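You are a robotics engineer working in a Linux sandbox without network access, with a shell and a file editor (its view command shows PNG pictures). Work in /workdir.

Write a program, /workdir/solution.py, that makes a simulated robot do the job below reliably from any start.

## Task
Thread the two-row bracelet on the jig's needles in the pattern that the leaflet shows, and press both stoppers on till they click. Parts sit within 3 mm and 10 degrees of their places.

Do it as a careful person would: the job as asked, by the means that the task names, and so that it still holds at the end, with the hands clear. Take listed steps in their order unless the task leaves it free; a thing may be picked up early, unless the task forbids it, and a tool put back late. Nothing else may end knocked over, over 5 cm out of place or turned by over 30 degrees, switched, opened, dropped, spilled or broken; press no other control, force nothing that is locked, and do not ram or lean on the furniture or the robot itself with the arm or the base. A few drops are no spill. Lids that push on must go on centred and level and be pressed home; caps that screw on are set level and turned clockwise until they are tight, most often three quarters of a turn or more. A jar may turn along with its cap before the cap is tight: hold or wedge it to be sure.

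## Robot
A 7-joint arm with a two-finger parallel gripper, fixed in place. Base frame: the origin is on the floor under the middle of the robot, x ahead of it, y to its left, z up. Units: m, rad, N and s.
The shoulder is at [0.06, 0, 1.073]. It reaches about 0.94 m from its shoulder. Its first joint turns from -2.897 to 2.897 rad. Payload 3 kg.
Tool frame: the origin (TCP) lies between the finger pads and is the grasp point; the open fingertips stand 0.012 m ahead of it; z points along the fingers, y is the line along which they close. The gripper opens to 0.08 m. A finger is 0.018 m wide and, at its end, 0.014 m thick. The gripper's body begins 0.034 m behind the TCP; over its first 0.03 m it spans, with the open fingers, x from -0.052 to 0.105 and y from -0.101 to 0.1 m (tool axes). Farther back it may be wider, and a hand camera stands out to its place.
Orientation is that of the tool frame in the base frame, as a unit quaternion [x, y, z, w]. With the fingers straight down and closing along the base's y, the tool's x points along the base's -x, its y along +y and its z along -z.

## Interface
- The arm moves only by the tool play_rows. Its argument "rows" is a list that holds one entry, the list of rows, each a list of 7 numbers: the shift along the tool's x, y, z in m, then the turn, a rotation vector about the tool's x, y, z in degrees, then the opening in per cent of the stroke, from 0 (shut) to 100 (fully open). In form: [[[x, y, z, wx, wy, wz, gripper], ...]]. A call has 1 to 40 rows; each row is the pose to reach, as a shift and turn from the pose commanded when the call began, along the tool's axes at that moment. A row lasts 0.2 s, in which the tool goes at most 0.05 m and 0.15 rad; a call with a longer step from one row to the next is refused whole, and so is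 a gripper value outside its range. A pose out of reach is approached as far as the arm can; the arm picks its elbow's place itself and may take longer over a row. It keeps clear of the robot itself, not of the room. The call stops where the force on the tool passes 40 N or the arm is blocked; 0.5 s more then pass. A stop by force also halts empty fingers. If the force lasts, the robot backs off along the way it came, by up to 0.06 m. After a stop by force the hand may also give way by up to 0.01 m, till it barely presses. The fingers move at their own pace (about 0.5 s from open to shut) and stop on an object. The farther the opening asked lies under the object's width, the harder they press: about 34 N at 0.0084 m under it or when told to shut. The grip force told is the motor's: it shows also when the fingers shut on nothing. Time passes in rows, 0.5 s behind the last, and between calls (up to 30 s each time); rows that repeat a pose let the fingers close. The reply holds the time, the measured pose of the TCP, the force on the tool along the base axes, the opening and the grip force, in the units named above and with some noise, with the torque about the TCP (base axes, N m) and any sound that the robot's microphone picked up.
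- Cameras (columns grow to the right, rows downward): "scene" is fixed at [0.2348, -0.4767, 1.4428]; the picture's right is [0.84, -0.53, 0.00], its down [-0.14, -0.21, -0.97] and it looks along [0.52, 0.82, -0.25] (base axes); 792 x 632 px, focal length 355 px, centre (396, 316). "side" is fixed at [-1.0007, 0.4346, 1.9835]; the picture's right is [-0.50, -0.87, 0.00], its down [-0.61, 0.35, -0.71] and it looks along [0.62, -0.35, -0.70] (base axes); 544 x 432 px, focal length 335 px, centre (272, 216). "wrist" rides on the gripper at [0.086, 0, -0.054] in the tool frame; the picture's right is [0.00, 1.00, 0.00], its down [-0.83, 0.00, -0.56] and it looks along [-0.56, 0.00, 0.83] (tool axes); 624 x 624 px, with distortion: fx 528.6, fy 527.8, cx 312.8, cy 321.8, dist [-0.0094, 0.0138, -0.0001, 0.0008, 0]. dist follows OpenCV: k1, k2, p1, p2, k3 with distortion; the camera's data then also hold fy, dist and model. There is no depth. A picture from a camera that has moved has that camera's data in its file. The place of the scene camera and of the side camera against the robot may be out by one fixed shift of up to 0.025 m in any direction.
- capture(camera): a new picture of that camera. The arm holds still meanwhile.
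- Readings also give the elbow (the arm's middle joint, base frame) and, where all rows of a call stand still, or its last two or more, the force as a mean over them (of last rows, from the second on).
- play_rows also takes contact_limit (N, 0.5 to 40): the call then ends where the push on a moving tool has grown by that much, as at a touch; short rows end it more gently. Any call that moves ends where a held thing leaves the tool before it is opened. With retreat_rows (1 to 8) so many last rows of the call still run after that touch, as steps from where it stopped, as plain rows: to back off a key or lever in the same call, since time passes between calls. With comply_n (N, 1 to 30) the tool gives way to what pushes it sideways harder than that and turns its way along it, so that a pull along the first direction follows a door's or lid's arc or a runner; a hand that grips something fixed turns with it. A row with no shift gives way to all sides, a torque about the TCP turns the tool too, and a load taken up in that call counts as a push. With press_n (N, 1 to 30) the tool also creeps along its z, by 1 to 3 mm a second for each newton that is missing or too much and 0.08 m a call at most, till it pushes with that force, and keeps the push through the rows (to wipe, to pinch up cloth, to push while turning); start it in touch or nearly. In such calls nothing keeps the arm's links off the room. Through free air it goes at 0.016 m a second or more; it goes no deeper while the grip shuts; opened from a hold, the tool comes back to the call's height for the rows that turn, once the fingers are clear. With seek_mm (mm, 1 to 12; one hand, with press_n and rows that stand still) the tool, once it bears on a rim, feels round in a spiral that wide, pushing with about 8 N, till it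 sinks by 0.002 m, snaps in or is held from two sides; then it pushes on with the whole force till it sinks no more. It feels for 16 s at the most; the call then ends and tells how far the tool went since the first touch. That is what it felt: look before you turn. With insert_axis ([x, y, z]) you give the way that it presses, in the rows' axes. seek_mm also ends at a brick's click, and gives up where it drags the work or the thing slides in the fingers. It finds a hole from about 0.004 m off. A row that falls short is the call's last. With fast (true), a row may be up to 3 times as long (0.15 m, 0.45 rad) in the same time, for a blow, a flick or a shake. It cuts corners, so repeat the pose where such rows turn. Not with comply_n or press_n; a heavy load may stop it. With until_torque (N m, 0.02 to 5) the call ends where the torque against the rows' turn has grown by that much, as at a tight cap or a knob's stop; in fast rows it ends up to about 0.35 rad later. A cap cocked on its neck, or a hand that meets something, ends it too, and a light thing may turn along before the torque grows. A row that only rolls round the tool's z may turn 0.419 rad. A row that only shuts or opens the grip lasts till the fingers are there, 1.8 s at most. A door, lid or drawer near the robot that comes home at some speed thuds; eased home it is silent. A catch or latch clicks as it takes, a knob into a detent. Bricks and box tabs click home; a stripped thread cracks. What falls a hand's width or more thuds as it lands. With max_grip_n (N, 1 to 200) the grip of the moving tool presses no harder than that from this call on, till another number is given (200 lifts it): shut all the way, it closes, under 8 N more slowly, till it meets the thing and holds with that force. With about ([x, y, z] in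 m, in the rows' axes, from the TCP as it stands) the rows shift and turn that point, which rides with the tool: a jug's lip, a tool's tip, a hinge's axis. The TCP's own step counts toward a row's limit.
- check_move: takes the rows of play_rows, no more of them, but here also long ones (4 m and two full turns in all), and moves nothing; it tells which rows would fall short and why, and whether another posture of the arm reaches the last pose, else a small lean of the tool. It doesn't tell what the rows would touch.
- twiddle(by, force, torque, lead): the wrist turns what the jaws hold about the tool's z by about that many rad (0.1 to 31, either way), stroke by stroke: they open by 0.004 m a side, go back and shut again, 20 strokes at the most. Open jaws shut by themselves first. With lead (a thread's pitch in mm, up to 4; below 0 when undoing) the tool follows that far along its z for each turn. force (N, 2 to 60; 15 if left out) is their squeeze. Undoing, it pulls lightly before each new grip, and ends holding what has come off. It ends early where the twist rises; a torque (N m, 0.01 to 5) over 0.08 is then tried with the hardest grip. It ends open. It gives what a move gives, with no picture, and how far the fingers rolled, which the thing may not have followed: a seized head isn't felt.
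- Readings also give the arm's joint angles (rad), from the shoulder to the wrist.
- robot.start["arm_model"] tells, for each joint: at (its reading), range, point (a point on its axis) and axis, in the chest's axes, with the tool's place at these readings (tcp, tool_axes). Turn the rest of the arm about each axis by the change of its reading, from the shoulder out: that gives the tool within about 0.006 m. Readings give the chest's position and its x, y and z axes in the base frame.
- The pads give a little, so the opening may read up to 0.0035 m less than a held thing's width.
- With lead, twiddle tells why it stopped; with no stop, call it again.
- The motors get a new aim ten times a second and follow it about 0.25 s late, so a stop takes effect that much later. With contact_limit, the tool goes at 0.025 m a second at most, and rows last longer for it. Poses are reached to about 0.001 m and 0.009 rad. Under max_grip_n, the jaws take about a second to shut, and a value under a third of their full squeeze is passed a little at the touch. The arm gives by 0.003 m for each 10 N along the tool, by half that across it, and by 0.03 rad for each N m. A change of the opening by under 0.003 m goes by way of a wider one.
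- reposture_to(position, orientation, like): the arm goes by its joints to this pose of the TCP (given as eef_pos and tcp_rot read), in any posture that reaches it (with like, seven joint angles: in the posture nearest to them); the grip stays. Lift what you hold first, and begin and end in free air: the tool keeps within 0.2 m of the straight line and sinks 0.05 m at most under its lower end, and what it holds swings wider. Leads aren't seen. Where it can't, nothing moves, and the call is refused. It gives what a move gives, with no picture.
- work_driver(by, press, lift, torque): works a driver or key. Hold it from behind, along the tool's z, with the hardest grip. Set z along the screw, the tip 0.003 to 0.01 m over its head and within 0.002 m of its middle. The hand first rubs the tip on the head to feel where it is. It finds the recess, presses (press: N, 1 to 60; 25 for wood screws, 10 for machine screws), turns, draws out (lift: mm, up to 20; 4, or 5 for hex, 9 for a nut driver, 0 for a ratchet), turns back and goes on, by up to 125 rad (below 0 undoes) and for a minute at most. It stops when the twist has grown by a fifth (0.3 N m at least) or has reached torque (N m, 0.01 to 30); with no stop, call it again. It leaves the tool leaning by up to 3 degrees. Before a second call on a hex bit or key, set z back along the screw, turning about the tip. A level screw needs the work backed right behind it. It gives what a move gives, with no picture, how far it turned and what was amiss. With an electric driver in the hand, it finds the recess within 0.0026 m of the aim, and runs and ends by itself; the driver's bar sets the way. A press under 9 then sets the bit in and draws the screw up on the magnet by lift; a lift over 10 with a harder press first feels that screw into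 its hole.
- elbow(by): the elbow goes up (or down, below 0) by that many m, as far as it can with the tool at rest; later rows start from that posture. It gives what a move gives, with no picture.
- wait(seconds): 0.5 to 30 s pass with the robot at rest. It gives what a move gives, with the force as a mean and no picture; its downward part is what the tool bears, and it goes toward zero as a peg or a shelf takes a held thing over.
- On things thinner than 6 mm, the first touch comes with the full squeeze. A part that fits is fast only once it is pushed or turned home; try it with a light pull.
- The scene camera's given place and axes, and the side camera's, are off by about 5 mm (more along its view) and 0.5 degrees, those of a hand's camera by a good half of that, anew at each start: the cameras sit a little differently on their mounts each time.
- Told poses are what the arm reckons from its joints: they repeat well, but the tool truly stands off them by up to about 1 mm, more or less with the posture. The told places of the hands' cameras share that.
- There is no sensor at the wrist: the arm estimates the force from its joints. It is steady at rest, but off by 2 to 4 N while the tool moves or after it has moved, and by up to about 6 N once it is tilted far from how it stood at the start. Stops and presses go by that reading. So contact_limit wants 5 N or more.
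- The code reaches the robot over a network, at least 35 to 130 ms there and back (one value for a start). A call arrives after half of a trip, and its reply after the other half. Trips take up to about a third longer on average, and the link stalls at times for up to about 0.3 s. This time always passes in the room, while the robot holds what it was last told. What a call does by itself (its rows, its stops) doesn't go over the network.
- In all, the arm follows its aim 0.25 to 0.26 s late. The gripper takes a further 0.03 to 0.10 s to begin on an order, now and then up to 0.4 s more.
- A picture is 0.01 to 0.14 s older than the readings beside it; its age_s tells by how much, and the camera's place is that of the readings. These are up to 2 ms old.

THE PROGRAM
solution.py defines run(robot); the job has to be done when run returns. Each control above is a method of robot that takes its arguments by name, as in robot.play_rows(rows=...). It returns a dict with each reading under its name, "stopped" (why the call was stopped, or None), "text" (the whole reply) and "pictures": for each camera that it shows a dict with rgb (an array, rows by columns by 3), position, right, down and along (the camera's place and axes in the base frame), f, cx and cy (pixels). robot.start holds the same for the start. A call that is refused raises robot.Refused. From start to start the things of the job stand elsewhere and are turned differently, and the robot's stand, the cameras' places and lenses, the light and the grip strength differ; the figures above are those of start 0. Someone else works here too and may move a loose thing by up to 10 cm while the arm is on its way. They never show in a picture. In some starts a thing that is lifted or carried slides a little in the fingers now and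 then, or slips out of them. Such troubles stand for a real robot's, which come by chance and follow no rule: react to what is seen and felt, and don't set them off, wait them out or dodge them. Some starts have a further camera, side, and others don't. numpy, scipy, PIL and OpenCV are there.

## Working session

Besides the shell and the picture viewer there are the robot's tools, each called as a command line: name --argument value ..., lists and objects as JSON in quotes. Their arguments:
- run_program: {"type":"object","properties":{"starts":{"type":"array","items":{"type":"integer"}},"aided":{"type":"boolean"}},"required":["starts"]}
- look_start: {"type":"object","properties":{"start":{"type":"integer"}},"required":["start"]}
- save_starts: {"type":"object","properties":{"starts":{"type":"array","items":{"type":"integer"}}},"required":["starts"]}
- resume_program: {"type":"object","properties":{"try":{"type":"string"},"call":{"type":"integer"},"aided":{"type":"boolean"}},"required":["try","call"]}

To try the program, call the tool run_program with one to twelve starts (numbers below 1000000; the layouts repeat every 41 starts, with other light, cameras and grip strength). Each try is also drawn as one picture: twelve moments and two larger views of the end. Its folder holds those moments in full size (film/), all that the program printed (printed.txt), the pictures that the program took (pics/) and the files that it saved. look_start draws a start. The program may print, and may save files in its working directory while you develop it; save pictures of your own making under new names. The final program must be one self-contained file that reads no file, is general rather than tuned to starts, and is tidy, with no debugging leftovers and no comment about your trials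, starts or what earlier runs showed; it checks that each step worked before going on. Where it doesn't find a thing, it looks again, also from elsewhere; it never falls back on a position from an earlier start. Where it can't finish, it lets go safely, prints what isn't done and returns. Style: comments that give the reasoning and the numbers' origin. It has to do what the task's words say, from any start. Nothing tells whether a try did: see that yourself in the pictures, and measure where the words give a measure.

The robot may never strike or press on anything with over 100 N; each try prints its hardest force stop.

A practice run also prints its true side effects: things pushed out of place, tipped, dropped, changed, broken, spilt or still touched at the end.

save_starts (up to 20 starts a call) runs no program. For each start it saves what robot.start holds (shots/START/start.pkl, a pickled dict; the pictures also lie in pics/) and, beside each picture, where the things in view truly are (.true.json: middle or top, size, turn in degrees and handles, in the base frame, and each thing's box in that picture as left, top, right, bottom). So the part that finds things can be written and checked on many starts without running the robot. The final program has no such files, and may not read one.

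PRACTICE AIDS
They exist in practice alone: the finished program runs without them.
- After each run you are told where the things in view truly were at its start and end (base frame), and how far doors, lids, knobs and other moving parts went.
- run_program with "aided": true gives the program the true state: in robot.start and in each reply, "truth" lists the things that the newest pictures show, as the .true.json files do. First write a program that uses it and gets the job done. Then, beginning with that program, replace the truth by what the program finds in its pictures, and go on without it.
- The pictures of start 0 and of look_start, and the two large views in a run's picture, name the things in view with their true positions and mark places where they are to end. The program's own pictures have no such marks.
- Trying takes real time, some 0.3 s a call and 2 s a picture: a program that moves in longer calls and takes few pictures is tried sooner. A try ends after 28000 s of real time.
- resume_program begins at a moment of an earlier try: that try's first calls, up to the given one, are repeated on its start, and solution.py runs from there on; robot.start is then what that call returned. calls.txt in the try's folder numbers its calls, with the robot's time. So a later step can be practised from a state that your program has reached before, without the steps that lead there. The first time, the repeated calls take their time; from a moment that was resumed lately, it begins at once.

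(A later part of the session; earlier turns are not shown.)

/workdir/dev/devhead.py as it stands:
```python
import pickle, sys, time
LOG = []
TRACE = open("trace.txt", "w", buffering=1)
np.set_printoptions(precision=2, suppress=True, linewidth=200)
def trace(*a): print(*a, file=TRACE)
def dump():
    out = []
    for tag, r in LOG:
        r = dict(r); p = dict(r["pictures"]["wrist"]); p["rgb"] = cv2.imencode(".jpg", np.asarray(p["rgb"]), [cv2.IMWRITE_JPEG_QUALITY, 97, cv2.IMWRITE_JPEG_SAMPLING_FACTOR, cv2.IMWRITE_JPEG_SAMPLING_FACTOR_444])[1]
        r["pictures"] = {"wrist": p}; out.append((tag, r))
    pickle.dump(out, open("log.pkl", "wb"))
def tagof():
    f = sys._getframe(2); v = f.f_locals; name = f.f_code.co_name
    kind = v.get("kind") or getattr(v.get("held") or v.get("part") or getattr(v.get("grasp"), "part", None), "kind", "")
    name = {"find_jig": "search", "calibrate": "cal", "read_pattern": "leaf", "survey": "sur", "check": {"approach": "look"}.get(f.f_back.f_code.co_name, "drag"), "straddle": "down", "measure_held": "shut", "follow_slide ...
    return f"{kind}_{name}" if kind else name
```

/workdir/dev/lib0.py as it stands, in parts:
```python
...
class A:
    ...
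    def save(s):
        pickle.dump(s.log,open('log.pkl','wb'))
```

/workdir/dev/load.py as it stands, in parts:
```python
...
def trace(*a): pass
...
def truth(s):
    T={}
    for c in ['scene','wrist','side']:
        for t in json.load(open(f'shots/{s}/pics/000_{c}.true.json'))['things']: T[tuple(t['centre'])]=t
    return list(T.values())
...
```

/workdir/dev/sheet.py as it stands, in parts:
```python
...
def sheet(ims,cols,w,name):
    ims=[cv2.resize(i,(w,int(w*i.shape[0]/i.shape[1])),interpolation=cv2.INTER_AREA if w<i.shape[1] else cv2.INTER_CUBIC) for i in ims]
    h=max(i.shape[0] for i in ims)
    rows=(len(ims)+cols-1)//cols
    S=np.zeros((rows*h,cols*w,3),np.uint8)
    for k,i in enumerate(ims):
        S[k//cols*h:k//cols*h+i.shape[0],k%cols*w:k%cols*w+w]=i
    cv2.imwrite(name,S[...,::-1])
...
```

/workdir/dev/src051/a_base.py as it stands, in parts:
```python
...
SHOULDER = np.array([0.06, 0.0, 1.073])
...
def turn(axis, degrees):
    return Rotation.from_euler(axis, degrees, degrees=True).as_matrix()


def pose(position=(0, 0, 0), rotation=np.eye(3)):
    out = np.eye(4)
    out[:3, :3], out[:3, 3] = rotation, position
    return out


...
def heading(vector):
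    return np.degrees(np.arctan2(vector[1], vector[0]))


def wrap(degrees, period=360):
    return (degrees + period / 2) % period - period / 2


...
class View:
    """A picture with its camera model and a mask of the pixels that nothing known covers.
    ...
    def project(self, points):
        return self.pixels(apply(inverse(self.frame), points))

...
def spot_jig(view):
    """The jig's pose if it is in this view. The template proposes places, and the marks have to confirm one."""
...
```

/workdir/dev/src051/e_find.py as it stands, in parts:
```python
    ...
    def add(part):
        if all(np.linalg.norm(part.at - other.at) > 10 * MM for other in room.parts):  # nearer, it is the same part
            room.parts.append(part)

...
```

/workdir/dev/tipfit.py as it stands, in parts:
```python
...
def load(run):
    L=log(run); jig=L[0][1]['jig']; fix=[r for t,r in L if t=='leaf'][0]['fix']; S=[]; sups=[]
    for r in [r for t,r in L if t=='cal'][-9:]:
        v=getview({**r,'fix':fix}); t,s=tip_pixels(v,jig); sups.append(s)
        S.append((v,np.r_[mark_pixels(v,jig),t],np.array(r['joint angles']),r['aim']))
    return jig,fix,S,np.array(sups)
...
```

run_program --starts '[28,29,30,31,32,33,34,35,36,37]' --aided false

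```text
start 28: the program ran to its end; ended at 723 s after 488 calls; force stops 0; side effects: none; picture: runs/053_start28/film.png
truly, at the start (base frame, m): end bar middle [0.636, 0.453, 0.745], turned -153.0 degrees; teal barrel bead middle [0.353, 0.708, 0.747], turned -123.0 degrees; cream barrel bead middle [0.333, 0.532, 0.747], turned -171.0 degrees; spacer bar middle [0.324, 0.463, 0.744], turned 121.0 degrees; cream barrel bead middle [0.275, 0.423, 0.747], turned -19.0 degrees; spacer bar middle [0.45, 0.241, 0.744], turned 24.0 degrees; teal barrel bead middle [0.277, 0.461, 0.747], turned 95.0 degrees; spacer bar middle [0.566, 0.369, 0.748], turned -41.0 degrees; spacer bar middle [0.605, 0.185, 0.748], turned -51.0 degrees; teal barrel bead middle [0.17, 0.499, 0.747], turned -108.0 degrees; end bar middle [0.627, 0.246, 0.749], turned 15.0 degrees; bead stopper middle [0.747, 0.225, 0.747], turned -155.0 degrees; bead stopper middle [0.672, 0.222, 0.751], turned -32.0 degrees
truly, at the end (base frame, m): end bar middle [0.406, 0.505, 0.896], turned -45.0 degrees; teal barrel bead middle [0.413, 0.499, 0.883], turned -65.0 degrees; cream barrel bead middle [0.398, 0.512, 0.883], turned -166.0 degrees; spacer bar middle [0.406, 0.506, 0.849], turned 135.0 degrees; cream barrel bead middle [0.399, 0.513, 0.8], turned -21.0 degrees; orange barrel bead middle [0.399, 0.513, 0.861], turned -156.0 degrees; spacer bar middle [0.406, 0.506, 0.789], turned -45.0 degrees; orange barrel bead middle [0.413, 0.499, 0.8], turned -157.0 degrees; teal barrel bead middle [0.399, 0.513, 0.777], turned 94.0 degrees; teal barrel bead middle [0.399, 0.512, 0.838], turned 83.0 degrees; orange barrel bead middle [0.398, 0.512, 0.823], turned -176.0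 degrees; spacer bar middle [0.406, 0.505, 0.811], turned -45.0 degrees; orange barrel bead middle [0.413, 0.499, 0.838], turned -66.0 degrees; cream barrel bead middle [0.414, 0.499, 0.861], turned -21.0 degrees; spacer bar middle [0.406, 0.505, 0.872], turned -45.0 degrees; cream barrel bead middle [0.413, 0.499, 0.777], turned -173.0 degrees
The bracelet is threaded as the leaflet shows, and both stoppers have clicked.

start 29: the program ran to its end; ended at 785 s after 536 calls; force stops 0; side effects: none; picture: runs/053_start29/film.png
truly, at the start (base frame, m): end bar middle [0.388, 0.297, 0.749], turned 69.0 degrees; teal barrel bead middle [-0.169, 0.653, 0.747], turned -46.0 degrees; cream barrel bead middle [0.124, 0.713, 0.747], turned 8.0 degrees; spacer bar middle [0.214, 0.405, 0.744], turned -27.0 degrees; cream barrel bead middle [0.127, 0.767, 0.747], turned -156.0 degrees; orange barrel bead middle [0.055, 0.42, 0.747], turned -112.0 degrees; spacer bar middle [0.551, 0.315, 0.744], turned 162.0 degrees; orange barrel bead middle [-0.027, 0.597, 0.751], turned -101.0 degrees; teal barrel bead middle [0.024, 0.825, 0.747], turned -24.0 degrees; teal barrel bead middle [-0.095, 0.582, 0.747], turned -84.0 degrees; orange barrel bead middle [0.146, 0.418, 0.747], turned -166.0 degrees; spacer bar middle [0.37, 0.114, 0.744], turned 143.0 degrees; orange barrel bead middle [0.189, 0.694, 0.747], turned -161.0 degrees; cream barrel bead middle [0.109, 0.378, 0.747], turned -87.0 degrees; spacer bar middle [0.178, 0.316, 0.744], turned -87.0 degrees; cream barrel bead middle [0.064, 0.529, 0.751], turned 87.0 degrees
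truly, at the end (base frame, m): end bar middle [0.255, 0.455, 0.765], turned 135.0 degrees; teal barrel bead middle [0.249, 0.462, 0.777], turned -40.0 degrees; cream barrel bead middle [0.249, 0.463, 0.884], turned -82.0 degrees; spacer bar middle [0.256, 0.456, 0.872], turned -45.0 degrees; cream barrel bead middle [0.248, 0.463, 0.8], turned -175.0 degrees; orange barrel bead middle [0.263, 0.449, 0.8], turned -112.0 degrees; spacer bar middle [0.256, 0.456, 0.812], turned 137.0 degrees; orange barrel bead middle [0.248, 0.463, 0.861], turned 168.0 degrees; teal barrel bead middle [0.249, 0.462, 0.838], turned 20.0 degrees; teal barrel bead middle [0.262, 0.449, 0.884], turned -82.0 degrees; orange barrel bead middle [0.249, 0.463, 0.823], turned 175.0 degrees; spacer bar middle [0.256, 0.456, 0.789], turned 135.0 degrees; orange barrel bead middle [0.263, 0.449, 0.838], turned -90.0 degrees; cream barrel bead middle [0.262, 0.449, 0.777], turned -86.0 degrees; spacer bar middle [0.255, 0.456, 0.849], turned -44.0 degrees; cream barrel bead middle [0.263, 0.449, 0.861], turned 158.0 degrees
The bracelet is threaded as the leaflet shows, and both stoppers have clicked.

start 30: the program ran to its end; ended at 705 s after 491 calls; force stops 0; side effects: none; picture: runs/053_start30/film.png
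truly, at the start (base frame, m): end bar middle [0.588, -0.153, 0.749], turned 152.0 degrees; teal barrel bead middle [0.415, 0.427, 0.747], turned -156.0 degrees; cream barrel bead middle [0.419, 0.225, 0.747], turned -137.0 degrees; spacer bar middle [0.733, -0.359, 0.744], turned -107.0 degrees; cream barrel bead middle [0.493, 0.31, 0.751], turned -16.0 degrees; orange barrel bead middle [0.563, 0.147, 0.751], turned -123.0 degrees; spacer bar middle [0.431, -0.266, 0.744], turned 59.0 degrees; orange barrel bead middle [0.535, 0.375, 0.751], turned -135.0 degrees; teal barrel bead middle [0.616, 0.104, 0.747], turned 179.0 degrees; teal barrel bead middle [0.408, 0.276, 0.747], turned 138.0 degrees; orange barrel bead middle [0.734, 0.338, 0.747], turned -78.0 degrees; spacer bar middle [0.712, -0.241, 0.744], turned -156.0 degrees; orange barrel bead middle [0.711, 0.383, 0.747], turned 83.0 degrees; cream barrel bead middle [0.637, 0.435, 0.747], turned -53.0 degrees; spacer bar middle [0.496, -0.368, 0.748], turned -29.0 degrees; cream barrel bead middle [0.508, 0.433, 0.747], turned 141.0 degrees
truly, at the end (base frame, m): end bar middle [0.574, 0.001, 0.896], turned -90.0 degrees; teal barrel bead middle [0.574, 0.01, 0.777], turned -158.0 degrees; cream barrel bead middle [0.574, -0.01, 0.777], turned -137.0 degrees; spacer bar middle [0.573, 0.0, 0.849], turned -90.0 degrees; cream barrel bead middle [0.574, 0.01, 0.883], turned -86.0 degrees; orange barrel bead middle [0.574, -0.011, 0.8], turned -122.0 degrees; spacer bar middle [0.574, 0.0, 0.811], turned 91.0 degrees; orange barrel bead middle [0.574, -0.01, 0.838], turned -133.0 degrees; teal barrel bead middle [0.573, 0.01, 0.838], turned 158.0 degrees; teal barrel bead middle [0.573, -0.01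, 0.823], turned 139.0 degrees; orange barrel bead middle [0.574, 0.011, 0.823], turned -38.0 degrees; spacer bar middle [0.573, 0.0, 0.789], turned -90.0 degrees; orange barrel bead middle [0.574, 0.01, 0.861], turned 128.0 degrees; cream barrel bead middle [0.573, -0.01, 0.861], turned -14.0 degrees; spacer bar middle [0.574, 0.0, 0.872], turned -90.0 degrees; cream barrel bead middle [0.574, 0.01, 0.8], turned 141.0 degrees
The bracelet is threaded as the leaflet shows, and both stoppers have clicked.

start 31: the program ran to its end; ended at 742 s after 495 calls; force stops 0; side effects: none; picture: runs/053_start31/film.png
truly, at the start (base frame, m): end bar middle [0.509, -0.228, 0.749], turned -146.0 degrees; teal barrel bead middle [0.736, 0.452, 0.747], turned -138.0 degrees; cream barrel bead middle [0.474, 0.446, 0.751], turned -102.0 degrees; spacer bar middle [0.47, 0.125, 0.744], turned 66.0 degrees; cream barrel bead middle [0.61, 0.393, 0.751], turned -35.0 degrees; orange barrel bead middle [0.623, 0.244, 0.751], turned -29.0 degrees; spacer bar middle [0.595, -0.16, 0.748], turned 149.0 degrees; orange barrel bead middle [0.435, 0.279, 0.747], turned -42.0 degrees; teal barrel bead middle [0.668, 0.317, 0.747], turned 36.0 degrees; teal barrel bead middle [0.438, 0.092, 0.747], turned 30.0 degrees; orange barrel bead middle [0.707, 0.267, 0.747], turned -90.0 degrees; spacer bar middle [0.544, -0.36, 0.744], turned -102.0 degrees; orange barrel bead middle [0.701, 0.488, 0.747], turned 171.0 degrees; cream barrel bead middle [0.526, 0.156, 0.747], turned -132.0 degrees; spacer bar middle [0.421, -0.249, 0.744], turned -157.0 degrees; cream barrel bead middle [0.432, 0.166, 0.747], turned 5.0 degrees
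truly, at the end (base frame, m): end bar middle [0.574, 0.071, 0.896], turned -90.0 degrees; teal barrel bead middle [0.573, 0.061, 0.884], turned -93.0 degrees; cream barrel bead middle [0.574, 0.081, 0.884], turned -103.0 degrees; spacer bar middle [0.574, 0.07, 0.872], turned 90.0 degrees; cream barrel bead middle [0.574, 0.081, 0.8], turned 20.0 degrees; orange barrel bead middle [0.575, 0.081, 0.823], turned 56.0 degrees; spacer bar middle [0.573, 0.07, 0.812], turned 90.0 degrees; orange barrel bead middle [0.573, 0.061, 0.8], turned -113.0 degrees; teal barrel bead middle [0.574, 0.062, 0.823], turned 112.0 degrees; teal barrel bead middle [0.574, 0.082, 0.777], turned 35.0 degrees; orange barrel bead middle [0.574, 0.061, 0.838], turned -5.0 degrees; spacer bar middle [0.573, 0.071, 0.789], turned -90.0 degrees; orange barrel bead middle [0.574, 0.08, 0.861], turned -144.0 degrees; cream barrel bead middle [0.574, 0.062, 0.861], turned -132.0 degrees; spacer bar middle [0.574, 0.071, 0.849], turned -90.0 degrees; cream barrel bead middle [0.574, 0.061, 0.777], turned 6.0 degrees
The bracelet is threaded as the leaflet shows, and both stoppers have clicked.

start 32: the program ran to its end; ended at 114 s after 67 calls; force stops 0; side effects: none; picture: runs/053_start32/film.png
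truly, at the start (base frame, m): end bar middle [0.123, -0.447, 0.745], turned 30.0 degrees; teal barrel bead middle [0.252, -0.522, 0.751], turned -139.0 degrees; cream barrel bead middle [0.187, -0.453, 0.747], turned -132.0 degrees; spacer bar middle [-0.143, -0.702, 0.744], turned 63.0 degrees; cream barrel bead middle [0.312, -0.435, 0.747], turned 88.0 degrees; orange barrel bead middle [0.094, -0.52, 0.747], turned -152.0 degrees; spacer bar middle [0.004, -0.51, 0.744], turned 137.0 degrees; orange barrel bead middle [0.26, -0.442, 0.747], turned 21.0 degrees; teal barrel bead middle [0.512, -0.488, 0.747], turned 88.0 degrees; teal barrel bead middle [0.479, -0.425, 0.747], turned -103.0 degrees; orange barrel bead middle [0.427, -0.693, 0.747], turned 95.0 degrees; spacer bar middle [-0.262, -0.579, 0.748], turned -170.0 degrees; orange barrel bead middle [0.47, -0.656, 0.747], turned -173.0 degrees; cream barrel bead middle [0.305, -0.713, 0.747], turned -15.0 degrees; spacer bar middle [-0.045, -0.581, 0.744], turned 91.0 degrees; cream barrel bead middle [0.043, -0.487, 0.747], turned -160.0 degrees
truly, at the end (base frame, m): end bar middle [0.123, -0.447, 0.745], turned 30.0 degrees; teal barrel bead middle [0.252, -0.522, 0.751], turned -139.0 degrees; cream barrel bead middle [0.187, -0.453, 0.747], turned -132.0 degrees; spacer bar middle [-0.143, -0.702, 0.744], turned 63.0 degrees; cream barrel bead middle [0.312, -0.435, 0.747], turned 88.0 degrees; orange barrel bead middle [0.094, -0.52, 0.747], turned -152.0 degrees; spacer bar middle [0.004, -0.51, 0.744], turned 137.0 degrees; orange barrel bead middle [0.26, -0.442, 0.747], turned 21.0 degrees; teal barrel bead middle [0.512, -0.488, 0.747], turned 88.0 degrees; teal barrel bead middle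 [0.479, -0.425, 0.747], turned -103.0 degrees; orange barrel bead middle [0.427, -0.693, 0.747], turned 95.0 degrees; spacer bar middle [-0.262, -0.579, 0.748], turned -170.0 degrees; orange barrel bead middle [0.47, -0.656, 0.747], turned -173.0 degrees; cream barrel bead middle [0.305, -0.713, 0.747], turned -15.0 degrees; spacer bar middle [-0.045, -0.581, 0.744], turned 91.0 degrees; cream barrel bead middle [0.043, -0.487, 0.747], turned -160.0 degrees
Not done: the leaflet's steps from number 2 on, because the jig was not found

start 33: the program ran to its end; ended at 716 s after 476 calls; force stops 0; side effects: none; picture: runs/053_start33/film.png
truly, at the start (base frame, m): end bar middle [0.62, 0.269, 0.749], turned -20.0 degrees; teal barrel bead middle [0.327, 0.535, 0.751], turned -55.0 degrees; cream barrel bead middle [0.127, 0.494, 0.747], turned -93.0 degrees; spacer bar middle [0.606, -0.007, 0.744], turned -50.0 degrees; cream barrel bead middle [0.36, 0.331, 0.747], turned -81.0 degrees; orange barrel bead middle [0.338, 0.637, 0.747], turned 22.0 degrees; spacer bar middle [0.653, 0.211, 0.748], turned 142.0 degrees; orange barrel bead middle [0.006, 0.589, 0.747], turned -132.0 degrees; teal barrel bead middle [0.262, 0.74, 0.747], turned -6.0 degrees; teal barrel bead middle [0.285, 0.364, 0.747], turned -111.0 degrees; orange barrel bead middle [0.13, 0.744, 0.747], turned -117.0 degrees; spacer bar middle [0.484, 0.106, 0.744], turned -20.0 degrees; orange barrel bead middle [0.313, 0.298, 0.747], turned -12.0 degrees; cream barrel bead middle [0.044, 0.633, 0.747], turned 149.0 degrees; spacer bar middle [0.333, 0.385, 0.744], turned 8.0 degrees; cream barrel bead middle [0.311, 0.684, 0.747], turned -171.0 degrees
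truly, at the end (base frame, m): end bar middle [0.405, 0.406, 0.896], turned -45.0 degrees; teal barrel bead middle [0.412, 0.399, 0.883], turned -55.0 degrees; cream barrel bead middle [0.412, 0.399, 0.861], turned -172.0 degrees; spacer bar middle [0.406, 0.407, 0.789], turned -45.0 degrees; cream barrel bead middle [0.399, 0.412, 0.883], turned -2.0 degrees; orange barrel bead middle [0.399, 0.414, 0.861], turned 88.0 degrees; spacer bar middle [0.406, 0.406, 0.849], turned 135.0 degrees; orange barrel bead middle [0.413, 0.399, 0.8], turned -132.0 degrees; teal barrel bead middle [0.398, 0.413, 0.838], turned 20.0 degrees; teal barrel bead middle [0.413, 0.399, 0.823], turned -125.0 degrees; orange barrel bead middle [0.413, 0.399, 0.838], turned -85.0 degrees; spacer bar middle [0.405, 0.405, 0.811], turned -45.0 degrees; orange barrel bead middle [0.398, 0.413, 0.823], turned -12.0 degrees; cream barrel bead middle [0.413, 0.399, 0.777], turned 150.0 degrees; spacer bar middle [0.406, 0.405, 0.872], turned 135.0 degrees; cream barrel bead middle [0.398, 0.413, 0.8], turned 174.0 degrees
The bracelet is threaded as the leaflet shows, and both stoppers have clicked.

start 34: the program ran to its end; ended at 661 s after 470 calls; force stops 0; side effects: none; picture: runs/053_start34/film.png
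truly, at the start (base frame, m): end bar middle [0.5, 0.088, 0.745], turned 31.0 degrees; teal barrel bead middle [0.497, -0.042, 0.747], turned -43.0 degrees; cream barrel bead middle [0.607, 0.253, 0.751], turned 4.0 degrees; spacer bar middle [0.5, -0.259, 0.744], turned -169.0 degrees; cream barrel bead middle [0.788, 0.288, 0.747], turned 99.0 degrees; orange barrel bead middle [0.511, 0.038, 0.747], turned -55.0 degrees; spacer bar middle [0.569, 0.069, 0.744], turned 108.0 degrees; orange barrel bead middle [0.653, 0.184, 0.747], turned -23.0 degrees; teal barrel bead middle [0.809, 0.392, 0.747], turned 52.0 degrees; teal barrel bead middle [0.492, 0.414, 0.747], turned -10.0 degrees; orange barrel bead middle [0.734, 0.338, 0.747], turned -14.0 degrees; orange barrel bead middle [0.509, 0.502, 0.747], turned 22.0 degrees; cream barrel bead middle [0.491, 0.308, 0.747], turned 126.0 degrees; spacer bar middle [0.766, -0.204, 0.744], turned 149.0 degrees; cream barrel bead middle [0.495, 0.18, 0.747], turned -170.0 degrees; teal barrel bead middle [0.585, 0.15, 0.747], turned 61.0 degrees
truly, at the end (base frame, m): end bar middle [0.645, 0.07, 0.765], turned 90.0 degrees; teal barrel bead middle [0.644, 0.061, 0.823], turned -44.0 degrees; cream barrel bead middle [0.645, 0.061, 0.777], turned 4.0 degrees; spacer bar middle [0.644, 0.072, 0.811], turned -88.0 degrees; cream barrel bead middle [0.645, 0.08, 0.883], turned 179.0 degrees; orange barrel bead middle [0.645, 0.081, 0.823], turned -35.0 degrees; spacer bar middle [0.645, 0.071, 0.872], turned 90.0 degrees; orange barrel bead middle [0.645, 0.081, 0.861], turned -48.0 degrees; teal barrel bead middle [0.644, 0.061, 0.883], turned -48.0 degrees; teal barrel bead middle [0.645, 0.082, 0.777], turned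 -11.0 degrees; orange barrel bead middle [0.644, 0.061, 0.838], turned 72.0 degrees; spacer bar middle [0.645, 0.071, 0.789], turned -90.0 degrees; orange barrel bead middle [0.645, 0.062, 0.8], turned 23.0 degrees; cream barrel bead middle [0.645, 0.061, 0.861], turned 126.0 degrees; spacer bar middle [0.644, 0.071, 0.849], turned 90.0 degrees; cream barrel bead middle [0.644, 0.081, 0.8], turned -170.0 degrees
The bracelet is threaded as the leaflet shows, and both stoppers have clicked.

start 35: the program ran to its end; ended at 716 s after 496 calls; force stops 0; side effects: none; picture: runs/053_start35/film.png
truly, at the start (base frame, m): end bar middle [0.513, -0.116, 0.749], turned 17.0 degrees; teal barrel bead middle [0.443, 0.484, 0.747], turned 165.0 degrees; cream barrel bead middle [0.692, 0.313, 0.747], turned -94.0 degrees; spacer bar middle [0.395, -0.322, 0.744], turned -123.0 degrees; cream barrel bead middle [0.367, 0.299, 0.747], turned 32.0 degrees; orange barrel bead middle [0.447, 0.051, 0.747], turned -34.0 degrees; spacer bar middle [0.432, -0.054, 0.744], turned -125.0 degrees; orange barrel bead middle [0.41, 0.314, 0.747], turned 103.0 degrees; teal barrel bead middle [0.381, 0.406, 0.747], turned -10.0 degrees; teal barrel bead middle [0.668, 0.229, 0.747], turned -52.0 degrees; orange barrel bead middle [0.647, 0.45, 0.747], turned 28.0 degrees; spacer bar middle [0.386, 0.095, 0.744], turned 57.0 degrees; orange barrel bead middle [0.399, 0.195, 0.747], turned 144.0 degrees; cream barrel bead middle [0.538, 0.142, 0.747], turned 93.0 degrees; spacer bar middle [0.609, -0.398, 0.744], turned 116.0 degrees; cream barrel bead middle [0.5, 0.397, 0.751], turned 158.0 degrees
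truly, at the end (base frame, m): end bar middle [0.538, 0.036, 0.896], turned -90.0 degrees; teal barrel bead middle [0.538, 0.026, 0.883], turned -175.0 degrees; cream barrel bead middle [0.539, 0.026, 0.861], turned -100.0 degrees; spacer bar middle [0.539, 0.035, 0.811], turned -90.0 degrees; cream barrel bead middle [0.539, 0.046, 0.8], turned 37.0 degrees; orange barrel bead middle [0.539, 0.025, 0.838], turned 41.0 degrees; spacer bar middle [0.538, 0.036, 0.849], turned -90.0 degrees; orange barrel bead middle [0.539, 0.045, 0.823], turned 163.0 degrees; teal barrel bead middle [0.539, 0.045, 0.777], turned -12.0 degrees; teal barrel bead middle [0.538, 0.026, 0.823], turned 22.0 degrees; orange barrel bead middle [0.538, 0.046, 0.861], turned 70.0 degrees; spacer bar middle [0.539, 0.035, 0.789], turned 89.0 degrees; orange barrel bead middle [0.539, 0.026, 0.8], turned 145.0 degrees; cream barrel bead middle [0.538, 0.045, 0.883], turned 100.0 degrees; spacer bar middle [0.538, 0.035, 0.872], turned -90.0 degrees; cream barrel bead middle [0.539, 0.025, 0.777], turned 157.0 degrees
The bracelet is threaded as the leaflet shows, and both stoppers have clicked.

start 36: the program ran to its end; ended at 776 s after 501 calls; force stops 0; side effects: none; picture: runs/053_start36/film.png
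truly, at the start (base frame, m): end bar middle [0.581, -0.223, 0.749], turned 85.0 degrees; teal barrel bead middle [0.528, 0.52, 0.747], turned 112.0 degrees; cream barrel bead middle [0.738, 0.314, 0.747], turned 71.0 degrees; spacer bar middle [0.68, -0.309, 0.748], turned -167.0 degrees; cream barrel bead middle [0.635, 0.387, 0.751], turned -10.0 degrees; orange barrel bead middle [0.801, 0.423, 0.747], turned 75.0 degrees; spacer bar middle [0.657, -0.255, 0.748], turned 131.0 degrees; orange barrel bead middle [0.616, 0.21, 0.751], turned 77.0 degrees; teal barrel bead middle [0.497, 0.124, 0.747], turned 94.0 degrees; teal barrel bead middle [0.481, 0.399, 0.747], turned 26.0 degrees; orange barrel bead middle [0.53, 0.079, 0.747], turned -27.0 degrees; spacer bar middle [0.76, -0.359, 0.744], turned 58.0 degrees; orange barrel bead middle [0.48, 0.32, 0.747], turned 95.0 degrees; cream barrel bead middle [0.536, 0.14, 0.747], turned 60.0 degrees; spacer bar middle [0.687, -0.212, 0.748], turned 125.0 degrees; cream barrel bead middle [0.771, 0.462, 0.747], turned -71.0 degrees
truly, at the end (base frame, m): end bar middle [0.645, 0.07, 0.765], turned 90.0 degrees; teal barrel bead middle [0.644, 0.081, 0.838], turned 114.0 degrees; cream barrel bead middle [0.645, 0.061, 0.861], turned 151.0 degrees; spacer bar middle [0.644, 0.07, 0.849], turned -90.0 degrees; cream barrel bead middle [0.644, 0.061, 0.777], turned -9.0 degrees; orange barrel bead middle [0.645, 0.081, 0.861], turned -45.0 degrees; spacer bar middle [0.644, 0.071, 0.789], turned 90.0 degrees; orange barrel bead middle [0.644, 0.061, 0.838], turned 76.0 degrees; teal barrel bead middle [0.645, 0.061, 0.823], turned 94.0 degrees; teal barrel bead middle [0.644, 0.081, 0.777], turned 25.0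 degrees; orange barrel bead middle [0.644, 0.08, 0.823], turned -67.0 degrees; spacer bar middle [0.644, 0.071, 0.872], turned 90.0 degrees; orange barrel bead middle [0.644, 0.061, 0.8], turned 95.0 degrees; cream barrel bead middle [0.644, 0.081, 0.8], turned 40.0 degrees; spacer bar middle [0.644, 0.07, 0.811], turned 89.0 degrees; cream barrel bead middle [0.645, 0.082, 0.883], turned -11.0 degrees
The bracelet is threaded as the leaflet shows, and both stoppers have clicked.

start 37: the program ran to its end; ended at 688 s after 477 calls; force stops 0; side effects: none; picture: runs/053_start37/film.png
truly, at the start (base frame, m): end bar middle [0.636, -0.235, 0.749], turned -97.0 degrees; teal barrel bead middle [0.688, 0.292, 0.751], turned -156.0 degrees; cream barrel bead middle [0.529, 0.144, 0.747], turned 159.0 degrees; spacer bar middle [0.511, 0.199, 0.744], turned 159.0 degrees; cream barrel bead middle [0.714, 0.475, 0.751], turned -111.0 degrees; orange barrel bead middle [0.502, 0.111, 0.747], turned -161.0 degrees; spacer bar middle [0.64, -0.018, 0.744], turned 6.0 degrees; orange barrel bead middle [0.588, 0.489, 0.751], turned -106.0 degrees; teal barrel bead middle [0.506, 0.332, 0.747], turned -45.0 degrees; teal barrel bead middle [0.519, -0.001, 0.747], turned -132.0 degrees; orange barrel bead middle [0.555, 0.116, 0.747], turned 38.0 degrees; spacer bar middle [0.809, -0.233, 0.744], turned -118.0 degrees; orange barrel bead middle [0.489, 0.023, 0.747], turned 24.0 degrees; cream barrel bead middle [0.703, 0.197, 0.747], turned -54.0 degrees; spacer bar middle [0.67, -0.154, 0.748], turned 141.0 degrees; cream barrel bead middle [0.751, 0.292, 0.747], turned -26.0 degrees
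truly, at the end (base frame, m): end bar middle [0.644, 0.07, 0.765], turned -89.0 degrees; teal barrel bead middle [0.644, 0.081, 0.838], turned 134.0 degrees; cream barrel bead middle [0.644, 0.062, 0.777], turned 157.0 degrees; spacer bar middle [0.645, 0.071, 0.811], turned 90.0 degrees; cream barrel bead middle [0.645, 0.081, 0.883], turned -40.0 degrees; orange barrel bead middle [0.644, 0.061, 0.838], turned -158.0 degrees; spacer bar middle [0.644, 0.071, 0.849], turned -90.0 degrees; orange barrel bead middle [0.645, 0.061, 0.8], turned -128.0 degrees; teal barrel bead middle [0.645, 0.061, 0.823], turned -105.0 degrees; teal barrel bead middle [0.645, 0.081, 0.777], turned -132.0 degrees; orange barrel bead middle [0.644, 0.081, 0.861], turned 116.0 degrees; spacer bar middle [0.644, 0.071, 0.872], turned -90.0 degrees; orange barrel bead middle [0.645, 0.081, 0.823], turned 23.0 degrees; cream barrel bead middle [0.645, 0.061, 0.861], turned -54.0 degrees; spacer bar middle [0.644, 0.071, 0.789], turned 90.0 degrees; cream barrel bead middle [0.645, 0.081, 0.8], turned -57.0 degrees
The bracelet is threaded as the leaflet shows, and both stoppers have clicked.
```

View /workdir/runs/053_start32/film.png

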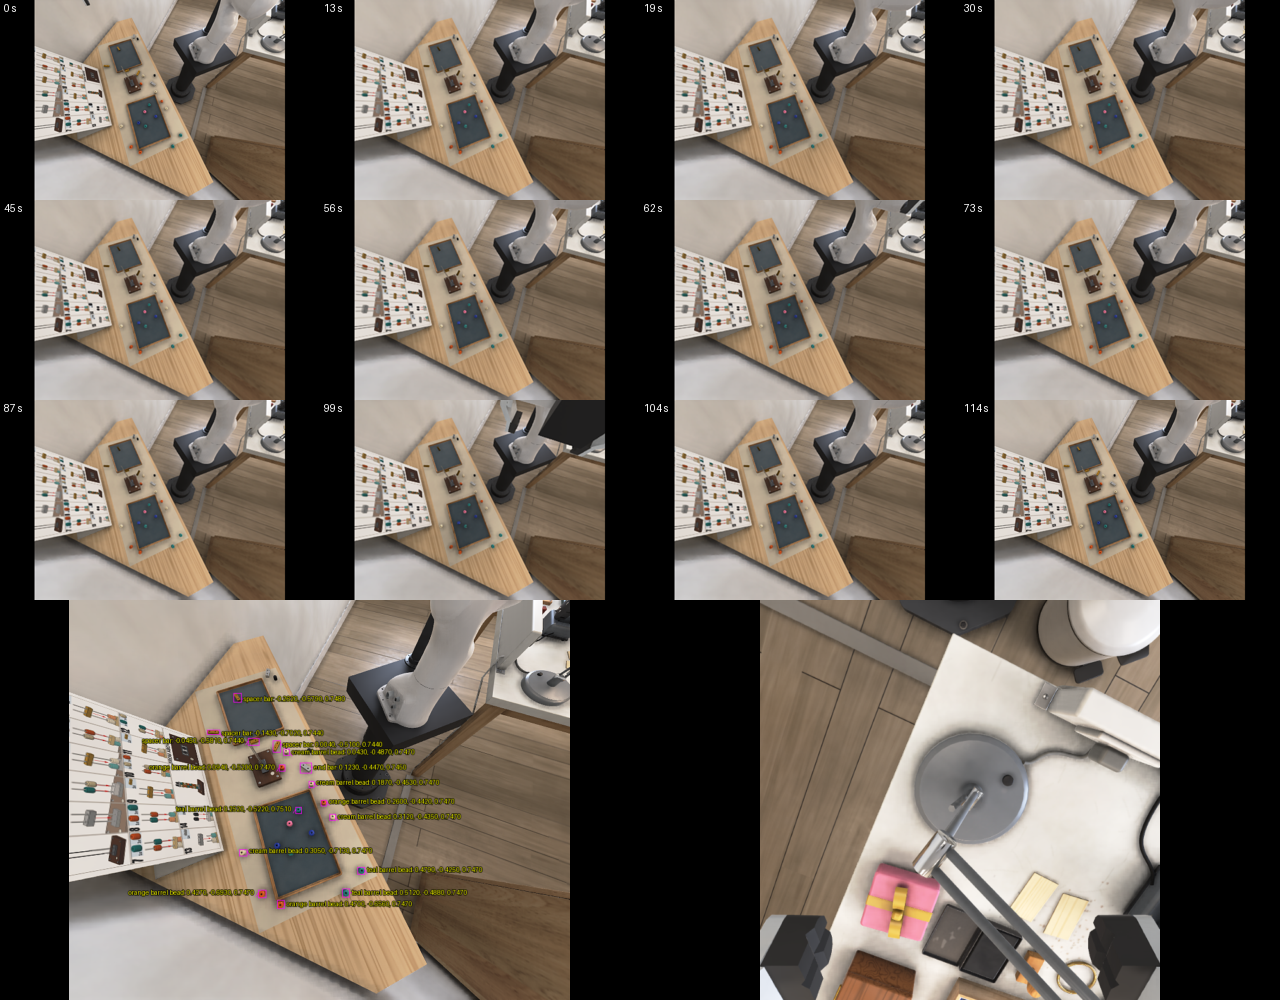

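```bash
cd /workdir && ls runs/053_start32 runs/053_start32/pics | head -40 && head -12 runs/053_start32/calls.txt | cut -c1-200; cat dev/sheet.py; ls shots | wc -l; cat dev/sub.py dev/mkx.sh
```

```text
runs/053_start32:
calls.txt
film
film.png
pics
printed.txt
solution.py

runs/053_start32/pics:
000_scene.json
000_scene.png
000_side.json
000_side.png
000_wrist.json
000_wrist.png
005_wrist.json
005_wrist.png
009_wrist.json
009_wrist.png
014_wrist.json
014_wrist.png
018_wrist.json
018_wrist.png
022_wrist.json
022_wrist.png
026_wrist.json
026_wrist.png
029_wrist.json
029_wrist.png
033_wrist.json
033_wrist.png
037_wrist.json
037_wrist.png
042_wrist.json
042_wrist.png
046_wrist.json
046_wrist.png
050_wrist.json
050_wrist.png
054_wrist.json
1 3.1 s reposture_to
2 7.0 s play_rows
3 8.1 s wait
4 8.2 s capture
5 11.6 s play_rows
6 12.7 s wait
7 12.8 s capture
8 17.6 s play_rows
9 18.8 s play_rows
10 19.9 s wait
11 20.1 s capture
12 23.4 s play_rows
import pickle,sys,numpy as np,cv2
def sheet(ims,cols,w,name):
    ims=[cv2.resize(i,(w,int(w*i.shape[0]/i.shape[1])),interpolation=cv2.INTER_AREA if w<i.shape[1] else cv2.INTER_CUBIC) for i in ims]
    h=max(i.shape[0] for i in ims)
    rows=(len(ims)+cols-1)//cols
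    S=np.zeros((rows*h,cols*w,3),np.uint8)
    for k,i in enumerate(ims):
        S[k//cols*h:k//cols*h+i.shape[0],k%cols*w:k%cols*w+w]=i
    cv2.imwrite(name,S[...,::-1])
if __name__=='__main__':
  for cam in ['scene','wrist']:
    ims=[]
    for s in range(20):
        d=pickle.load(open(f'shots/{s}/start.pkl','rb'))
        im=d['pictures'][cam]['rgb'].copy()
        cv2.putText(im,str(s),(10,40),0,1.3,(255,0,0),3)
        ims.append(im)
        if cam=='scene': print(s,d['eef_pos'],d['tcp_rot'],d['chest position'],list(d['pictures']),d['pictures']['scene']['position'],d['pictures']['scene']['f'],im.shape,d['pictures']['wrist']['f'],d['pictures']['wrist']['rgb'].shape)
    sheet(ims,5,400,f'dev/{cam}.png')
130
def sub(path,*pairs):
    s=open('/workdir/src/'+path).read()
    for a,b in pairs:
        if isinstance(a,tuple):
            i=s.index(a[0]); j=s.index(a[1],i); s=s[:i]+b+s[j:]
        else:
            assert a in s,(path,a)
            s=s.replace(a,b)
    open('/workdir/src/'+path,'w').write(s)
cd /workdir; cat src/a_base.py dev/devhead.py src/[b-z]_*.py dev/restore.py - > solution.py; python -m py_compile solution.py
```

save_starts --starts '[32]'

```text
shots/32: start.pkl, pics/000_scene.true.json, pics/000_wrist.true.json, pics/000_side.true.json
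```

```bash
cd /workdir && cat > /tmp/az.py <<'EOF'
exec(open('dev/load.py').read())
import os
rows=[]
for s in sorted(map(int,os.listdir('shots'))):
    d=pickle.load(open(f'shots/{s}/start.pkl','rb')); T=truth(s)
    jig=[t for t in T if 'jig' in t['name'] and 'needle' not in t['name'].split('jig')[-1]]
    if not jig: jig=[t for t in T if 'jig' in t['name']]
    if not jig: print(s,'no jig'); continue
    j=np.array(jig[0]['centre']); out=[s,s%41,heading(j-SHOULDER),np.linalg.norm((j-SHOULDER)[:2]),heading(np.array(d['eef_pos'])-SHOULDER),np.linalg.norm((np.array(d['eef_pos'])-SHOULDER)[:2]),d['eef_pos'][2]]
    for c in ('scene','side'):
        if c in d['pictures']:
            p=d['pictures'][c]; e=np.array(p['position']); a=np.array(p['along']); q=e+a*(0.74-e[2])/a[2]
            v=View(p,np.eye(4)); px=v.project(j); h,w=v.rgb.shape[:2]
            out+=[heading(q-SHOULDER),np.linalg.norm((q-j)[:2]),px[0]/w,px[1]/h,p['f']/np.linalg.norm(j-e)*0.12]
        else: out+=[np.nan]*5
    rows.append(out)
R=np.array(rows); np.save('/tmp/az.npy',R); seen=set()
print('start lay | jig az r | tcp az r z | scene az miss u v px | side ...')
for r in R:
    if r[1] not in seen: seen.add(r[1]); print('%3d %2d | %4.0f %.2f | %4.0f %.2f %.2f | %4.0f %.2f %.2f %.2f %3.0f | %4.0f %.2f %.2f %.2f %3.0f'%tuple(r))
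print('tcp-jig az',np.percentile(wrap(R[:,4]-R[:,2]),[0,5,50,95,100]),'scene',np.percentile(wrap(R[:,7]-R[:,2]),[0,5,50,95,100]), 'px',np.percentile(R[:,11],[0,5,50,100]))
d=pickle.load(open('shots/32/start.pkl','rb')); print({k:v for k,v in d.items() if k not in('pictures','arm_model','text')}); print(sorted({t['name'] for t in truth(32)}))
EOF
python /tmp/az.py
```

```text
0 no jig
1 no jig
2 no jig
3 no jig
4 no jig
5 no jig
6 no jig
7 no jig
8 no jig
9 no jig
10 no jig
11 no jig
12 no jig
13 no jig
14 no jig
15 no jig
16 no jig
17 no jig
18 no jig
19 no jig
20 no jig
21 no jig
22 no jig
23 no jig
24 no jig
25 no jig
26 no jig
27 no jig
32 no jig
86 no jig
89 no jig
98 no jig
99 no jig
100 no jig
101 no jig
102 no jig
103 no jig
104 no jig
105 no jig
106 no jig
107 no jig
108 no jig
109 no jig
123 no jig
124 no jig
125 no jig
126 no jig
127 no jig
128 no jig
129 no jig
130 no jig
131 no jig
132 no jig
133 no jig
134 no jig
135 no jig
136 no jig
137 no jig
138 no jig
139 no jig
140 no jig
141 no jig
142 no jig
143 no jig
144 no jig
145 no jig
146 no jig
147 no jig
148 no jig
149 no jig
150 no jig
164 no jig
165 no jig
166 no jig
167 no jig
168 no jig
169 no jig
170 no jig
171 no jig
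172 no jig
173 no jig
174 no jig
175 no jig
176 no jig
177 no jig
178 no jig
179 no jig
180 no jig
181 no jig
182 no jig
183 no jig
184 no jig
185 no jig
186 no jig
187 no jig
188 no jig
189 no jig
190 no jig
191 no jig
205 no jig
206 no jig
207 no jig
208 no jig
209 no jig
210 no jig
211 no jig
212 no jig
213 no jig
214 no jig
215 no jig
216 no jig
217 no jig
218 no jig
219 no jig
220 no jig
221 no jig
222 no jig
223 no jig
224 no jig
225 no jig
226 no jig
227 no jig
228 no jig
229 no jig
230 no jig
231 no jig
232 no jig
246 no jig
247 no jig
248 no jig
249 no jig
start lay | jig az r | tcp az r z | scene az miss u v px | side ...Traceback (most recent call last):
  File "/tmp/az.py", line 21, in <module>
    print('tcp-jig az',np.percentile(wrap(R[:,4]-R[:,2]),[0,5,50,95,100]),'scene',np.percentile(wrap(R[:,7]-R[:,2]),[0,5,50,95,100]), 'px',np.percentile(R[:,11],[0,5,50,100]))
                                          ~^^^^^
IndexError: too many indices for array: array is 1-dimensional, but 2 were indexed
```

```bash
cd /workdir && python - <<'EOF'
exec(open('dev/load.py').read())
d=pickle.load(open('shots/32/start.pkl','rb'))
sheet([d['pictures'][c]['rgb'] for c in d['pictures']],3,430,'dev/a.png')
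EOF
```

```text
(no output)
```

View /workdir/dev/a.png

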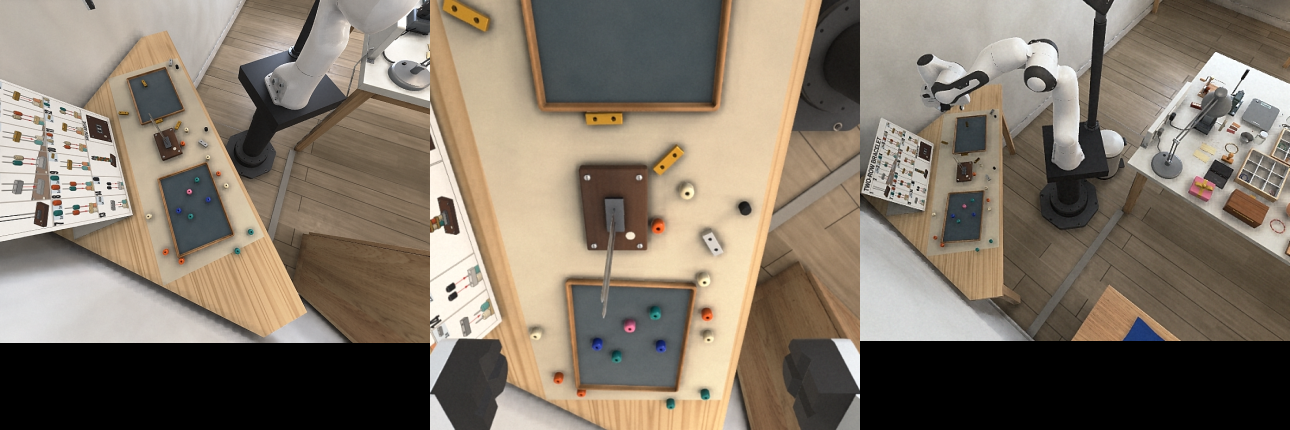

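```bash
cd /workdir && cat > /tmp/az.py <<'EOF'
exec(open('dev/load.py').read())
import os
from multiprocessing import Pool
J={}
for run in sorted(glob.glob('runs/0[345]*')):
    s=int(run.split('start')[1])
    if s%41 in J or not os.path.exists(run+'/trace.txt'): continue
    m=re.findall(r'^jig \[(.*?)\] (\S+)',open(run+'/trace.txt').read(),re.M)
    if m: J[s%41]=pose(np.array(m[-1][0].split(),float)/1e3,turn('z',float(m[-1][1])))
print(sorted({t['name'] for t in truth(32)}))
d=pickle.load(open('shots/32/start.pkl','rb')); J[32]=spot_jig(View(d['pictures']['wrist'],np.eye(4))); print(J[32][:3,3],heading(J[32][:3,0]),d['joint angles'])
pickle.dump(J,open('dev/jigs.pkl','wb'))
def one(s):
    d=pickle.load(open(f'shots/{s}/start.pkl','rb')); j=J[s%41][:3,3]; e=np.array(d['eef_pos'])-SHOULDER
    out=[s,s%41,heading(j-SHOULDER),np.linalg.norm((j-SHOULDER)[:2]),heading(J[s%41][:3,0]),heading(e),np.linalg.norm(e[:2]),d['eef_pos'][2]]
    try: f=spot_jig(View(d['pictures']['wrist'],np.eye(4)))
    except Exception as x: f=None; print(s,x)
    out.append(-1 if f is None else np.linalg.norm(f[:3,3]-j)*1e3)
    for c in ('scene','side'):
        if c in d['pictures']:
            p=d['pictures'][c]; e=np.array(p['position']); a=np.array(p['along']); q=e+a*(0.74-e[2])/a[2]
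            v=View(p,np.eye(4)); px=v.project(j); h,w=v.rgb.shape[:2]
            out+=[heading(q-SHOULDER),np.linalg.norm((q-j)[:2]),px[0]/w,px[1]/h,p['f']/np.linalg.norm(j-e)*0.12]
        else: out+=[np.nan]*5
    return out
with Pool(6) as p: R=np.array(p.map(one,sorted(map(int,os.listdir('shots')))))
np.save('/tmp/az.npy',R); seen=set()
print('start lay | jig az r yaw | tcp az r z found | scene az miss u v px | side ...')
for r in R:
    if r[1] not in seen: seen.add(r[1]); print('%3d %2d |%4.0f %.2f %4.0f |%4.0f %.2f %.2f %3.0f |%4.0f %.2f %.2f %.2f %3.0f |%4.0f %.2f %.2f %.2f %3.0f'%tuple(r))
print('tcp-jig az',np.percentile(wrap(R[:,5]-R[:,2]),[0,5,50,95,100]),'scene',np.percentile(wrap(R[:,9]-R[:,2]),[0,5,50,95,100]),'found',(R[:,8]>=0).mean(),R[:,8].max())
EOF
python /tmp/az.py
```

```text
['cream barrel bead', 'end bar', 'orange barrel bead', 'spacer bar', 'teal barrel bead']Traceback (most recent call last):
  File "/tmp/az.py", line 11, in <module>
    d=pickle.load(open('shots/32/start.pkl','rb')); J[32]=spot_jig(View(d['pictures']['wrist'],np.eye(4))); print(J[32][:3,3],heading(J[32][:3,0]),d['joint angles'])
                                                          ~~~~~~~~^^^^^^^^^^^^^^^^^^^^^^^^^^^^^^^^^^^^^^^^
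  File "src/a_base.py", line 289, in spot_jig
    jig, _, miss = fit_jig([(view, marks)], jig, False)
                   ~~~~~~~^^^^^^^^^^^^^^^^^^^^^^^^^^^^^
  File "src/a_base.py", line 265, in fit_jig
    fit = least_squares(lambda x: np.append(np.nan_to_num(misses(x)), 0.4 * x), 0 * spread, loss="soft_l1", f_scale=0.7)
    return func(*args, **kwargs)
    vector_fun = VectorFunction(
        fun_wrapped,
    ...<6 lines>...
        workers=workers
    )
    self._update_fun()
    ~~~~~~~~~~~~~~~~^^
    self.f = self.fun_wrapped(xp_copy(self.x))
             ~~~~~~~~~~~~~~~~^^^^^^^^^^^^^^^^^
    return np.atleast_1d(self.fun(x))
                         ~~~~~~~~^^^
    return self.f(x, *self.args, **self.kwargs)
           ~~~~~~^^^^^^^^^^^^^^^^^^^^^^^^^^^^^^
  File "src/a_base.py", line 265, in <lambda>
    fit = least_squares(lambda x: np.append(np.nan_to_num(misses(x)), 0.4 * x), 0 * spread, loss="soft_l1", f_scale=0.7)
                                                          ~~~~~~^^^
  File "src/a_base.py", line 260, in misses
    camera = pose(view.tool[:3, 3] - lean @ view.tool[:3, 3], lean) @ view.told @ fix
                  ^^^^^^^^^
AttributeError: 'View' object has no attribute 'tool'
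```

```bash
cd /workdir && sed -i 's/^J={}/J={}\ndef V(p):\n    v=View(p,np.eye(4)); v.tool=np.eye(4); return v/; s/spot_jig(View(d\[.pictures.\]\[.wrist.\],np.eye(4)))/spot_jig(V(d["pictures"]["wrist"]))/' /tmp/az.py && python /tmp/az.py
```

```text
['cream barrel bead', 'end bar', 'orange barrel bead', 'spacer bar', 'teal barrel bead']
[ 0.07 -0.57  0.74] -89.93566146177733 [-1.801, 0.017, -0.031, 2.025, 0.0, 1.1, -1.834]
start lay | jig az r yaw | tcp az r z found | scene az miss u v px | side ...
  0  0 | 180 0.06   45 |  10 0.43 1.16  -1 |  48 2.46 0.18 1.34  28 | -81 0.21 0.47 0.73  18
  1  1 | 180 0.06    0 |  29 0.33 1.16 937 |  12 0.39 0.61 0.62  27 |-149 0.15 0.46 0.71  17
  2  2 | 180 0.06   45 | 105 0.52 1.14 939 | 116 0.55 0.48 0.91  28 | 175 0.35 0.57 0.77  18
  3  3 | 180 0.06    0 | -25 0.43 1.16 960 |  -9 0.61 0.67 0.76  23 |-116 0.19 0.48 0.71  17
  4  4 | 180 0.06   45 |  60 0.48 1.11 933 |  75 0.45 0.45 0.48  25 |-167 0.26 0.57 0.69  18
  5  5 | 180 0.06    0 |   5 0.37 1.14  -1 |  56 0.70 0.64 0.81  23 |-166 0.20 0.45 0.69  17
  6  6 | 180 0.06   45 |  73 0.47 1.12 938 |  61 0.45 0.52 0.46  27 | 179 0.27 0.57 0.75  19
  7  7 |-180 0.06  -45 | -17 0.41 1.15  -1 | -80 0.74 0.58 0.98  28 |-150 0.40 0.43 0.82  19
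  8  8 | 180 0.06   45 | 110 0.46 1.16 906 | 108 0.32 0.43 0.60  20 |-110 0.19 0.45 0.69  16
  9  9 |-180 0.06  -45 | -12 0.42 1.09 920 |   5 0.47 0.63 0.82  29 | 131 0.17 0.46 0.68  17
 10 10 | 180 0.06   -0 |  46 0.48 1.15  -1 |   4 0.60 0.64 0.85  25 | 163 0.28 0.58 0.69  18
 11 11 | 180 0.06   -0 |  79 0.43 1.09  -1 |  51 0.33 0.54 0.55  26 | 130 0.40 0.58 0.79  18
 12 12 | 180 0.06    0 |  12 0.43 1.15 912 |  38 0.50 0.37 0.99  34 |-155 0.16 0.46 0.71  17
 13 13 | 180 0.06   45 |  58 0.47 1.08 941 |  97 0.36 0.47 0.83  27 |-177 0.29 0.58 0.76  20
 14 14 | 180 0.06    0 |  29 0.43 1.08 958 |  -4 1.00 0.74 1.21  27 | 135 0.31 0.56 0.76  18
 15 15 |-180 0.06    0 |  28 0.39 1.09  -1 |   0 0.71 0.27 1.14  34 | 168 0.29 0.58 0.69  17
 16 16 | 180 0.06    0 |  53 0.45 1.11 963 |  12 0.71 0.30 0.85  25 | 129 0.28 0.57 0.78  20
 17 17 | 180 0.06    0 |  30 0.43 1.08 939 |   8 0.39 0.62 0.79  28 |-113 0.33 0.45 0.76  17
 18 18 | 180 0.06   45 |  96 0.47 1.12 931 |  52 1.04 0.31 1.02  23 |-157 0.23 0.56 0.64  18
 19 19 |-180 0.06  -45 | -60 0.50 1.07 957 | -49 0.70 0.32 0.50  23 |-145 0.33 0.46 0.79  18
 20 20 | 180 0.06   -0 |  78 0.50 1.06  -1 |  74 0.45 0.46 0.50  22 |-151 0.23 0.44 0.68  15
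 21 21 | 180 0.06   -0 |  36 0.44 1.09 909 |  22 1.09 0.32 1.15  26 |-159 0.23 0.43 0.69  18
 22 22 | 180 0.06    0 |   2 0.47 1.07 958 |  -8 0.51 0.65 0.83  26 |-130 0.13 0.48 0.69  17
 23 23 | 180 0.06   -0 |  -6 0.42 1.12  -1 |  23 0.26 0.56 0.60  23 |-157 0.22 0.44 0.74  19
 24 24 | 180 0.06   -0 |  67 0.36 1.07 942 |  66 0.36 0.48 0.51  23 |-137 0.19 0.45 0.77  20
 25 25 | 180 0.06   -0 |  71 0.38 1.06  -1 |  -3 0.37 0.61 0.72  26 | 140 0.23 0.56 0.75  21
 26 26 | 180 0.06    0 |  54 0.45 1.16  -1 |  15 0.53 0.65 0.66  24 | 151 0.21 0.56 0.74  20
 27 27 |-180 0.06  -45 | -26 0.46 1.10 922 | -22 0.36 0.59 0.80  28 | 140 0.18 0.45 0.70  17
 32 32 | -89 0.57  -90 |-105 0.56 1.08   0 | -67 0.22 0.39 0.43  52 |  32 0.62 0.24 0.51  26
tcp-jig az [-178.44 -171.82 -108.88  172.07  179.93] scene [-179.95 -176.7  -137.73  170.3   178.82] found 0.5954198473282443 981.476575183381
```

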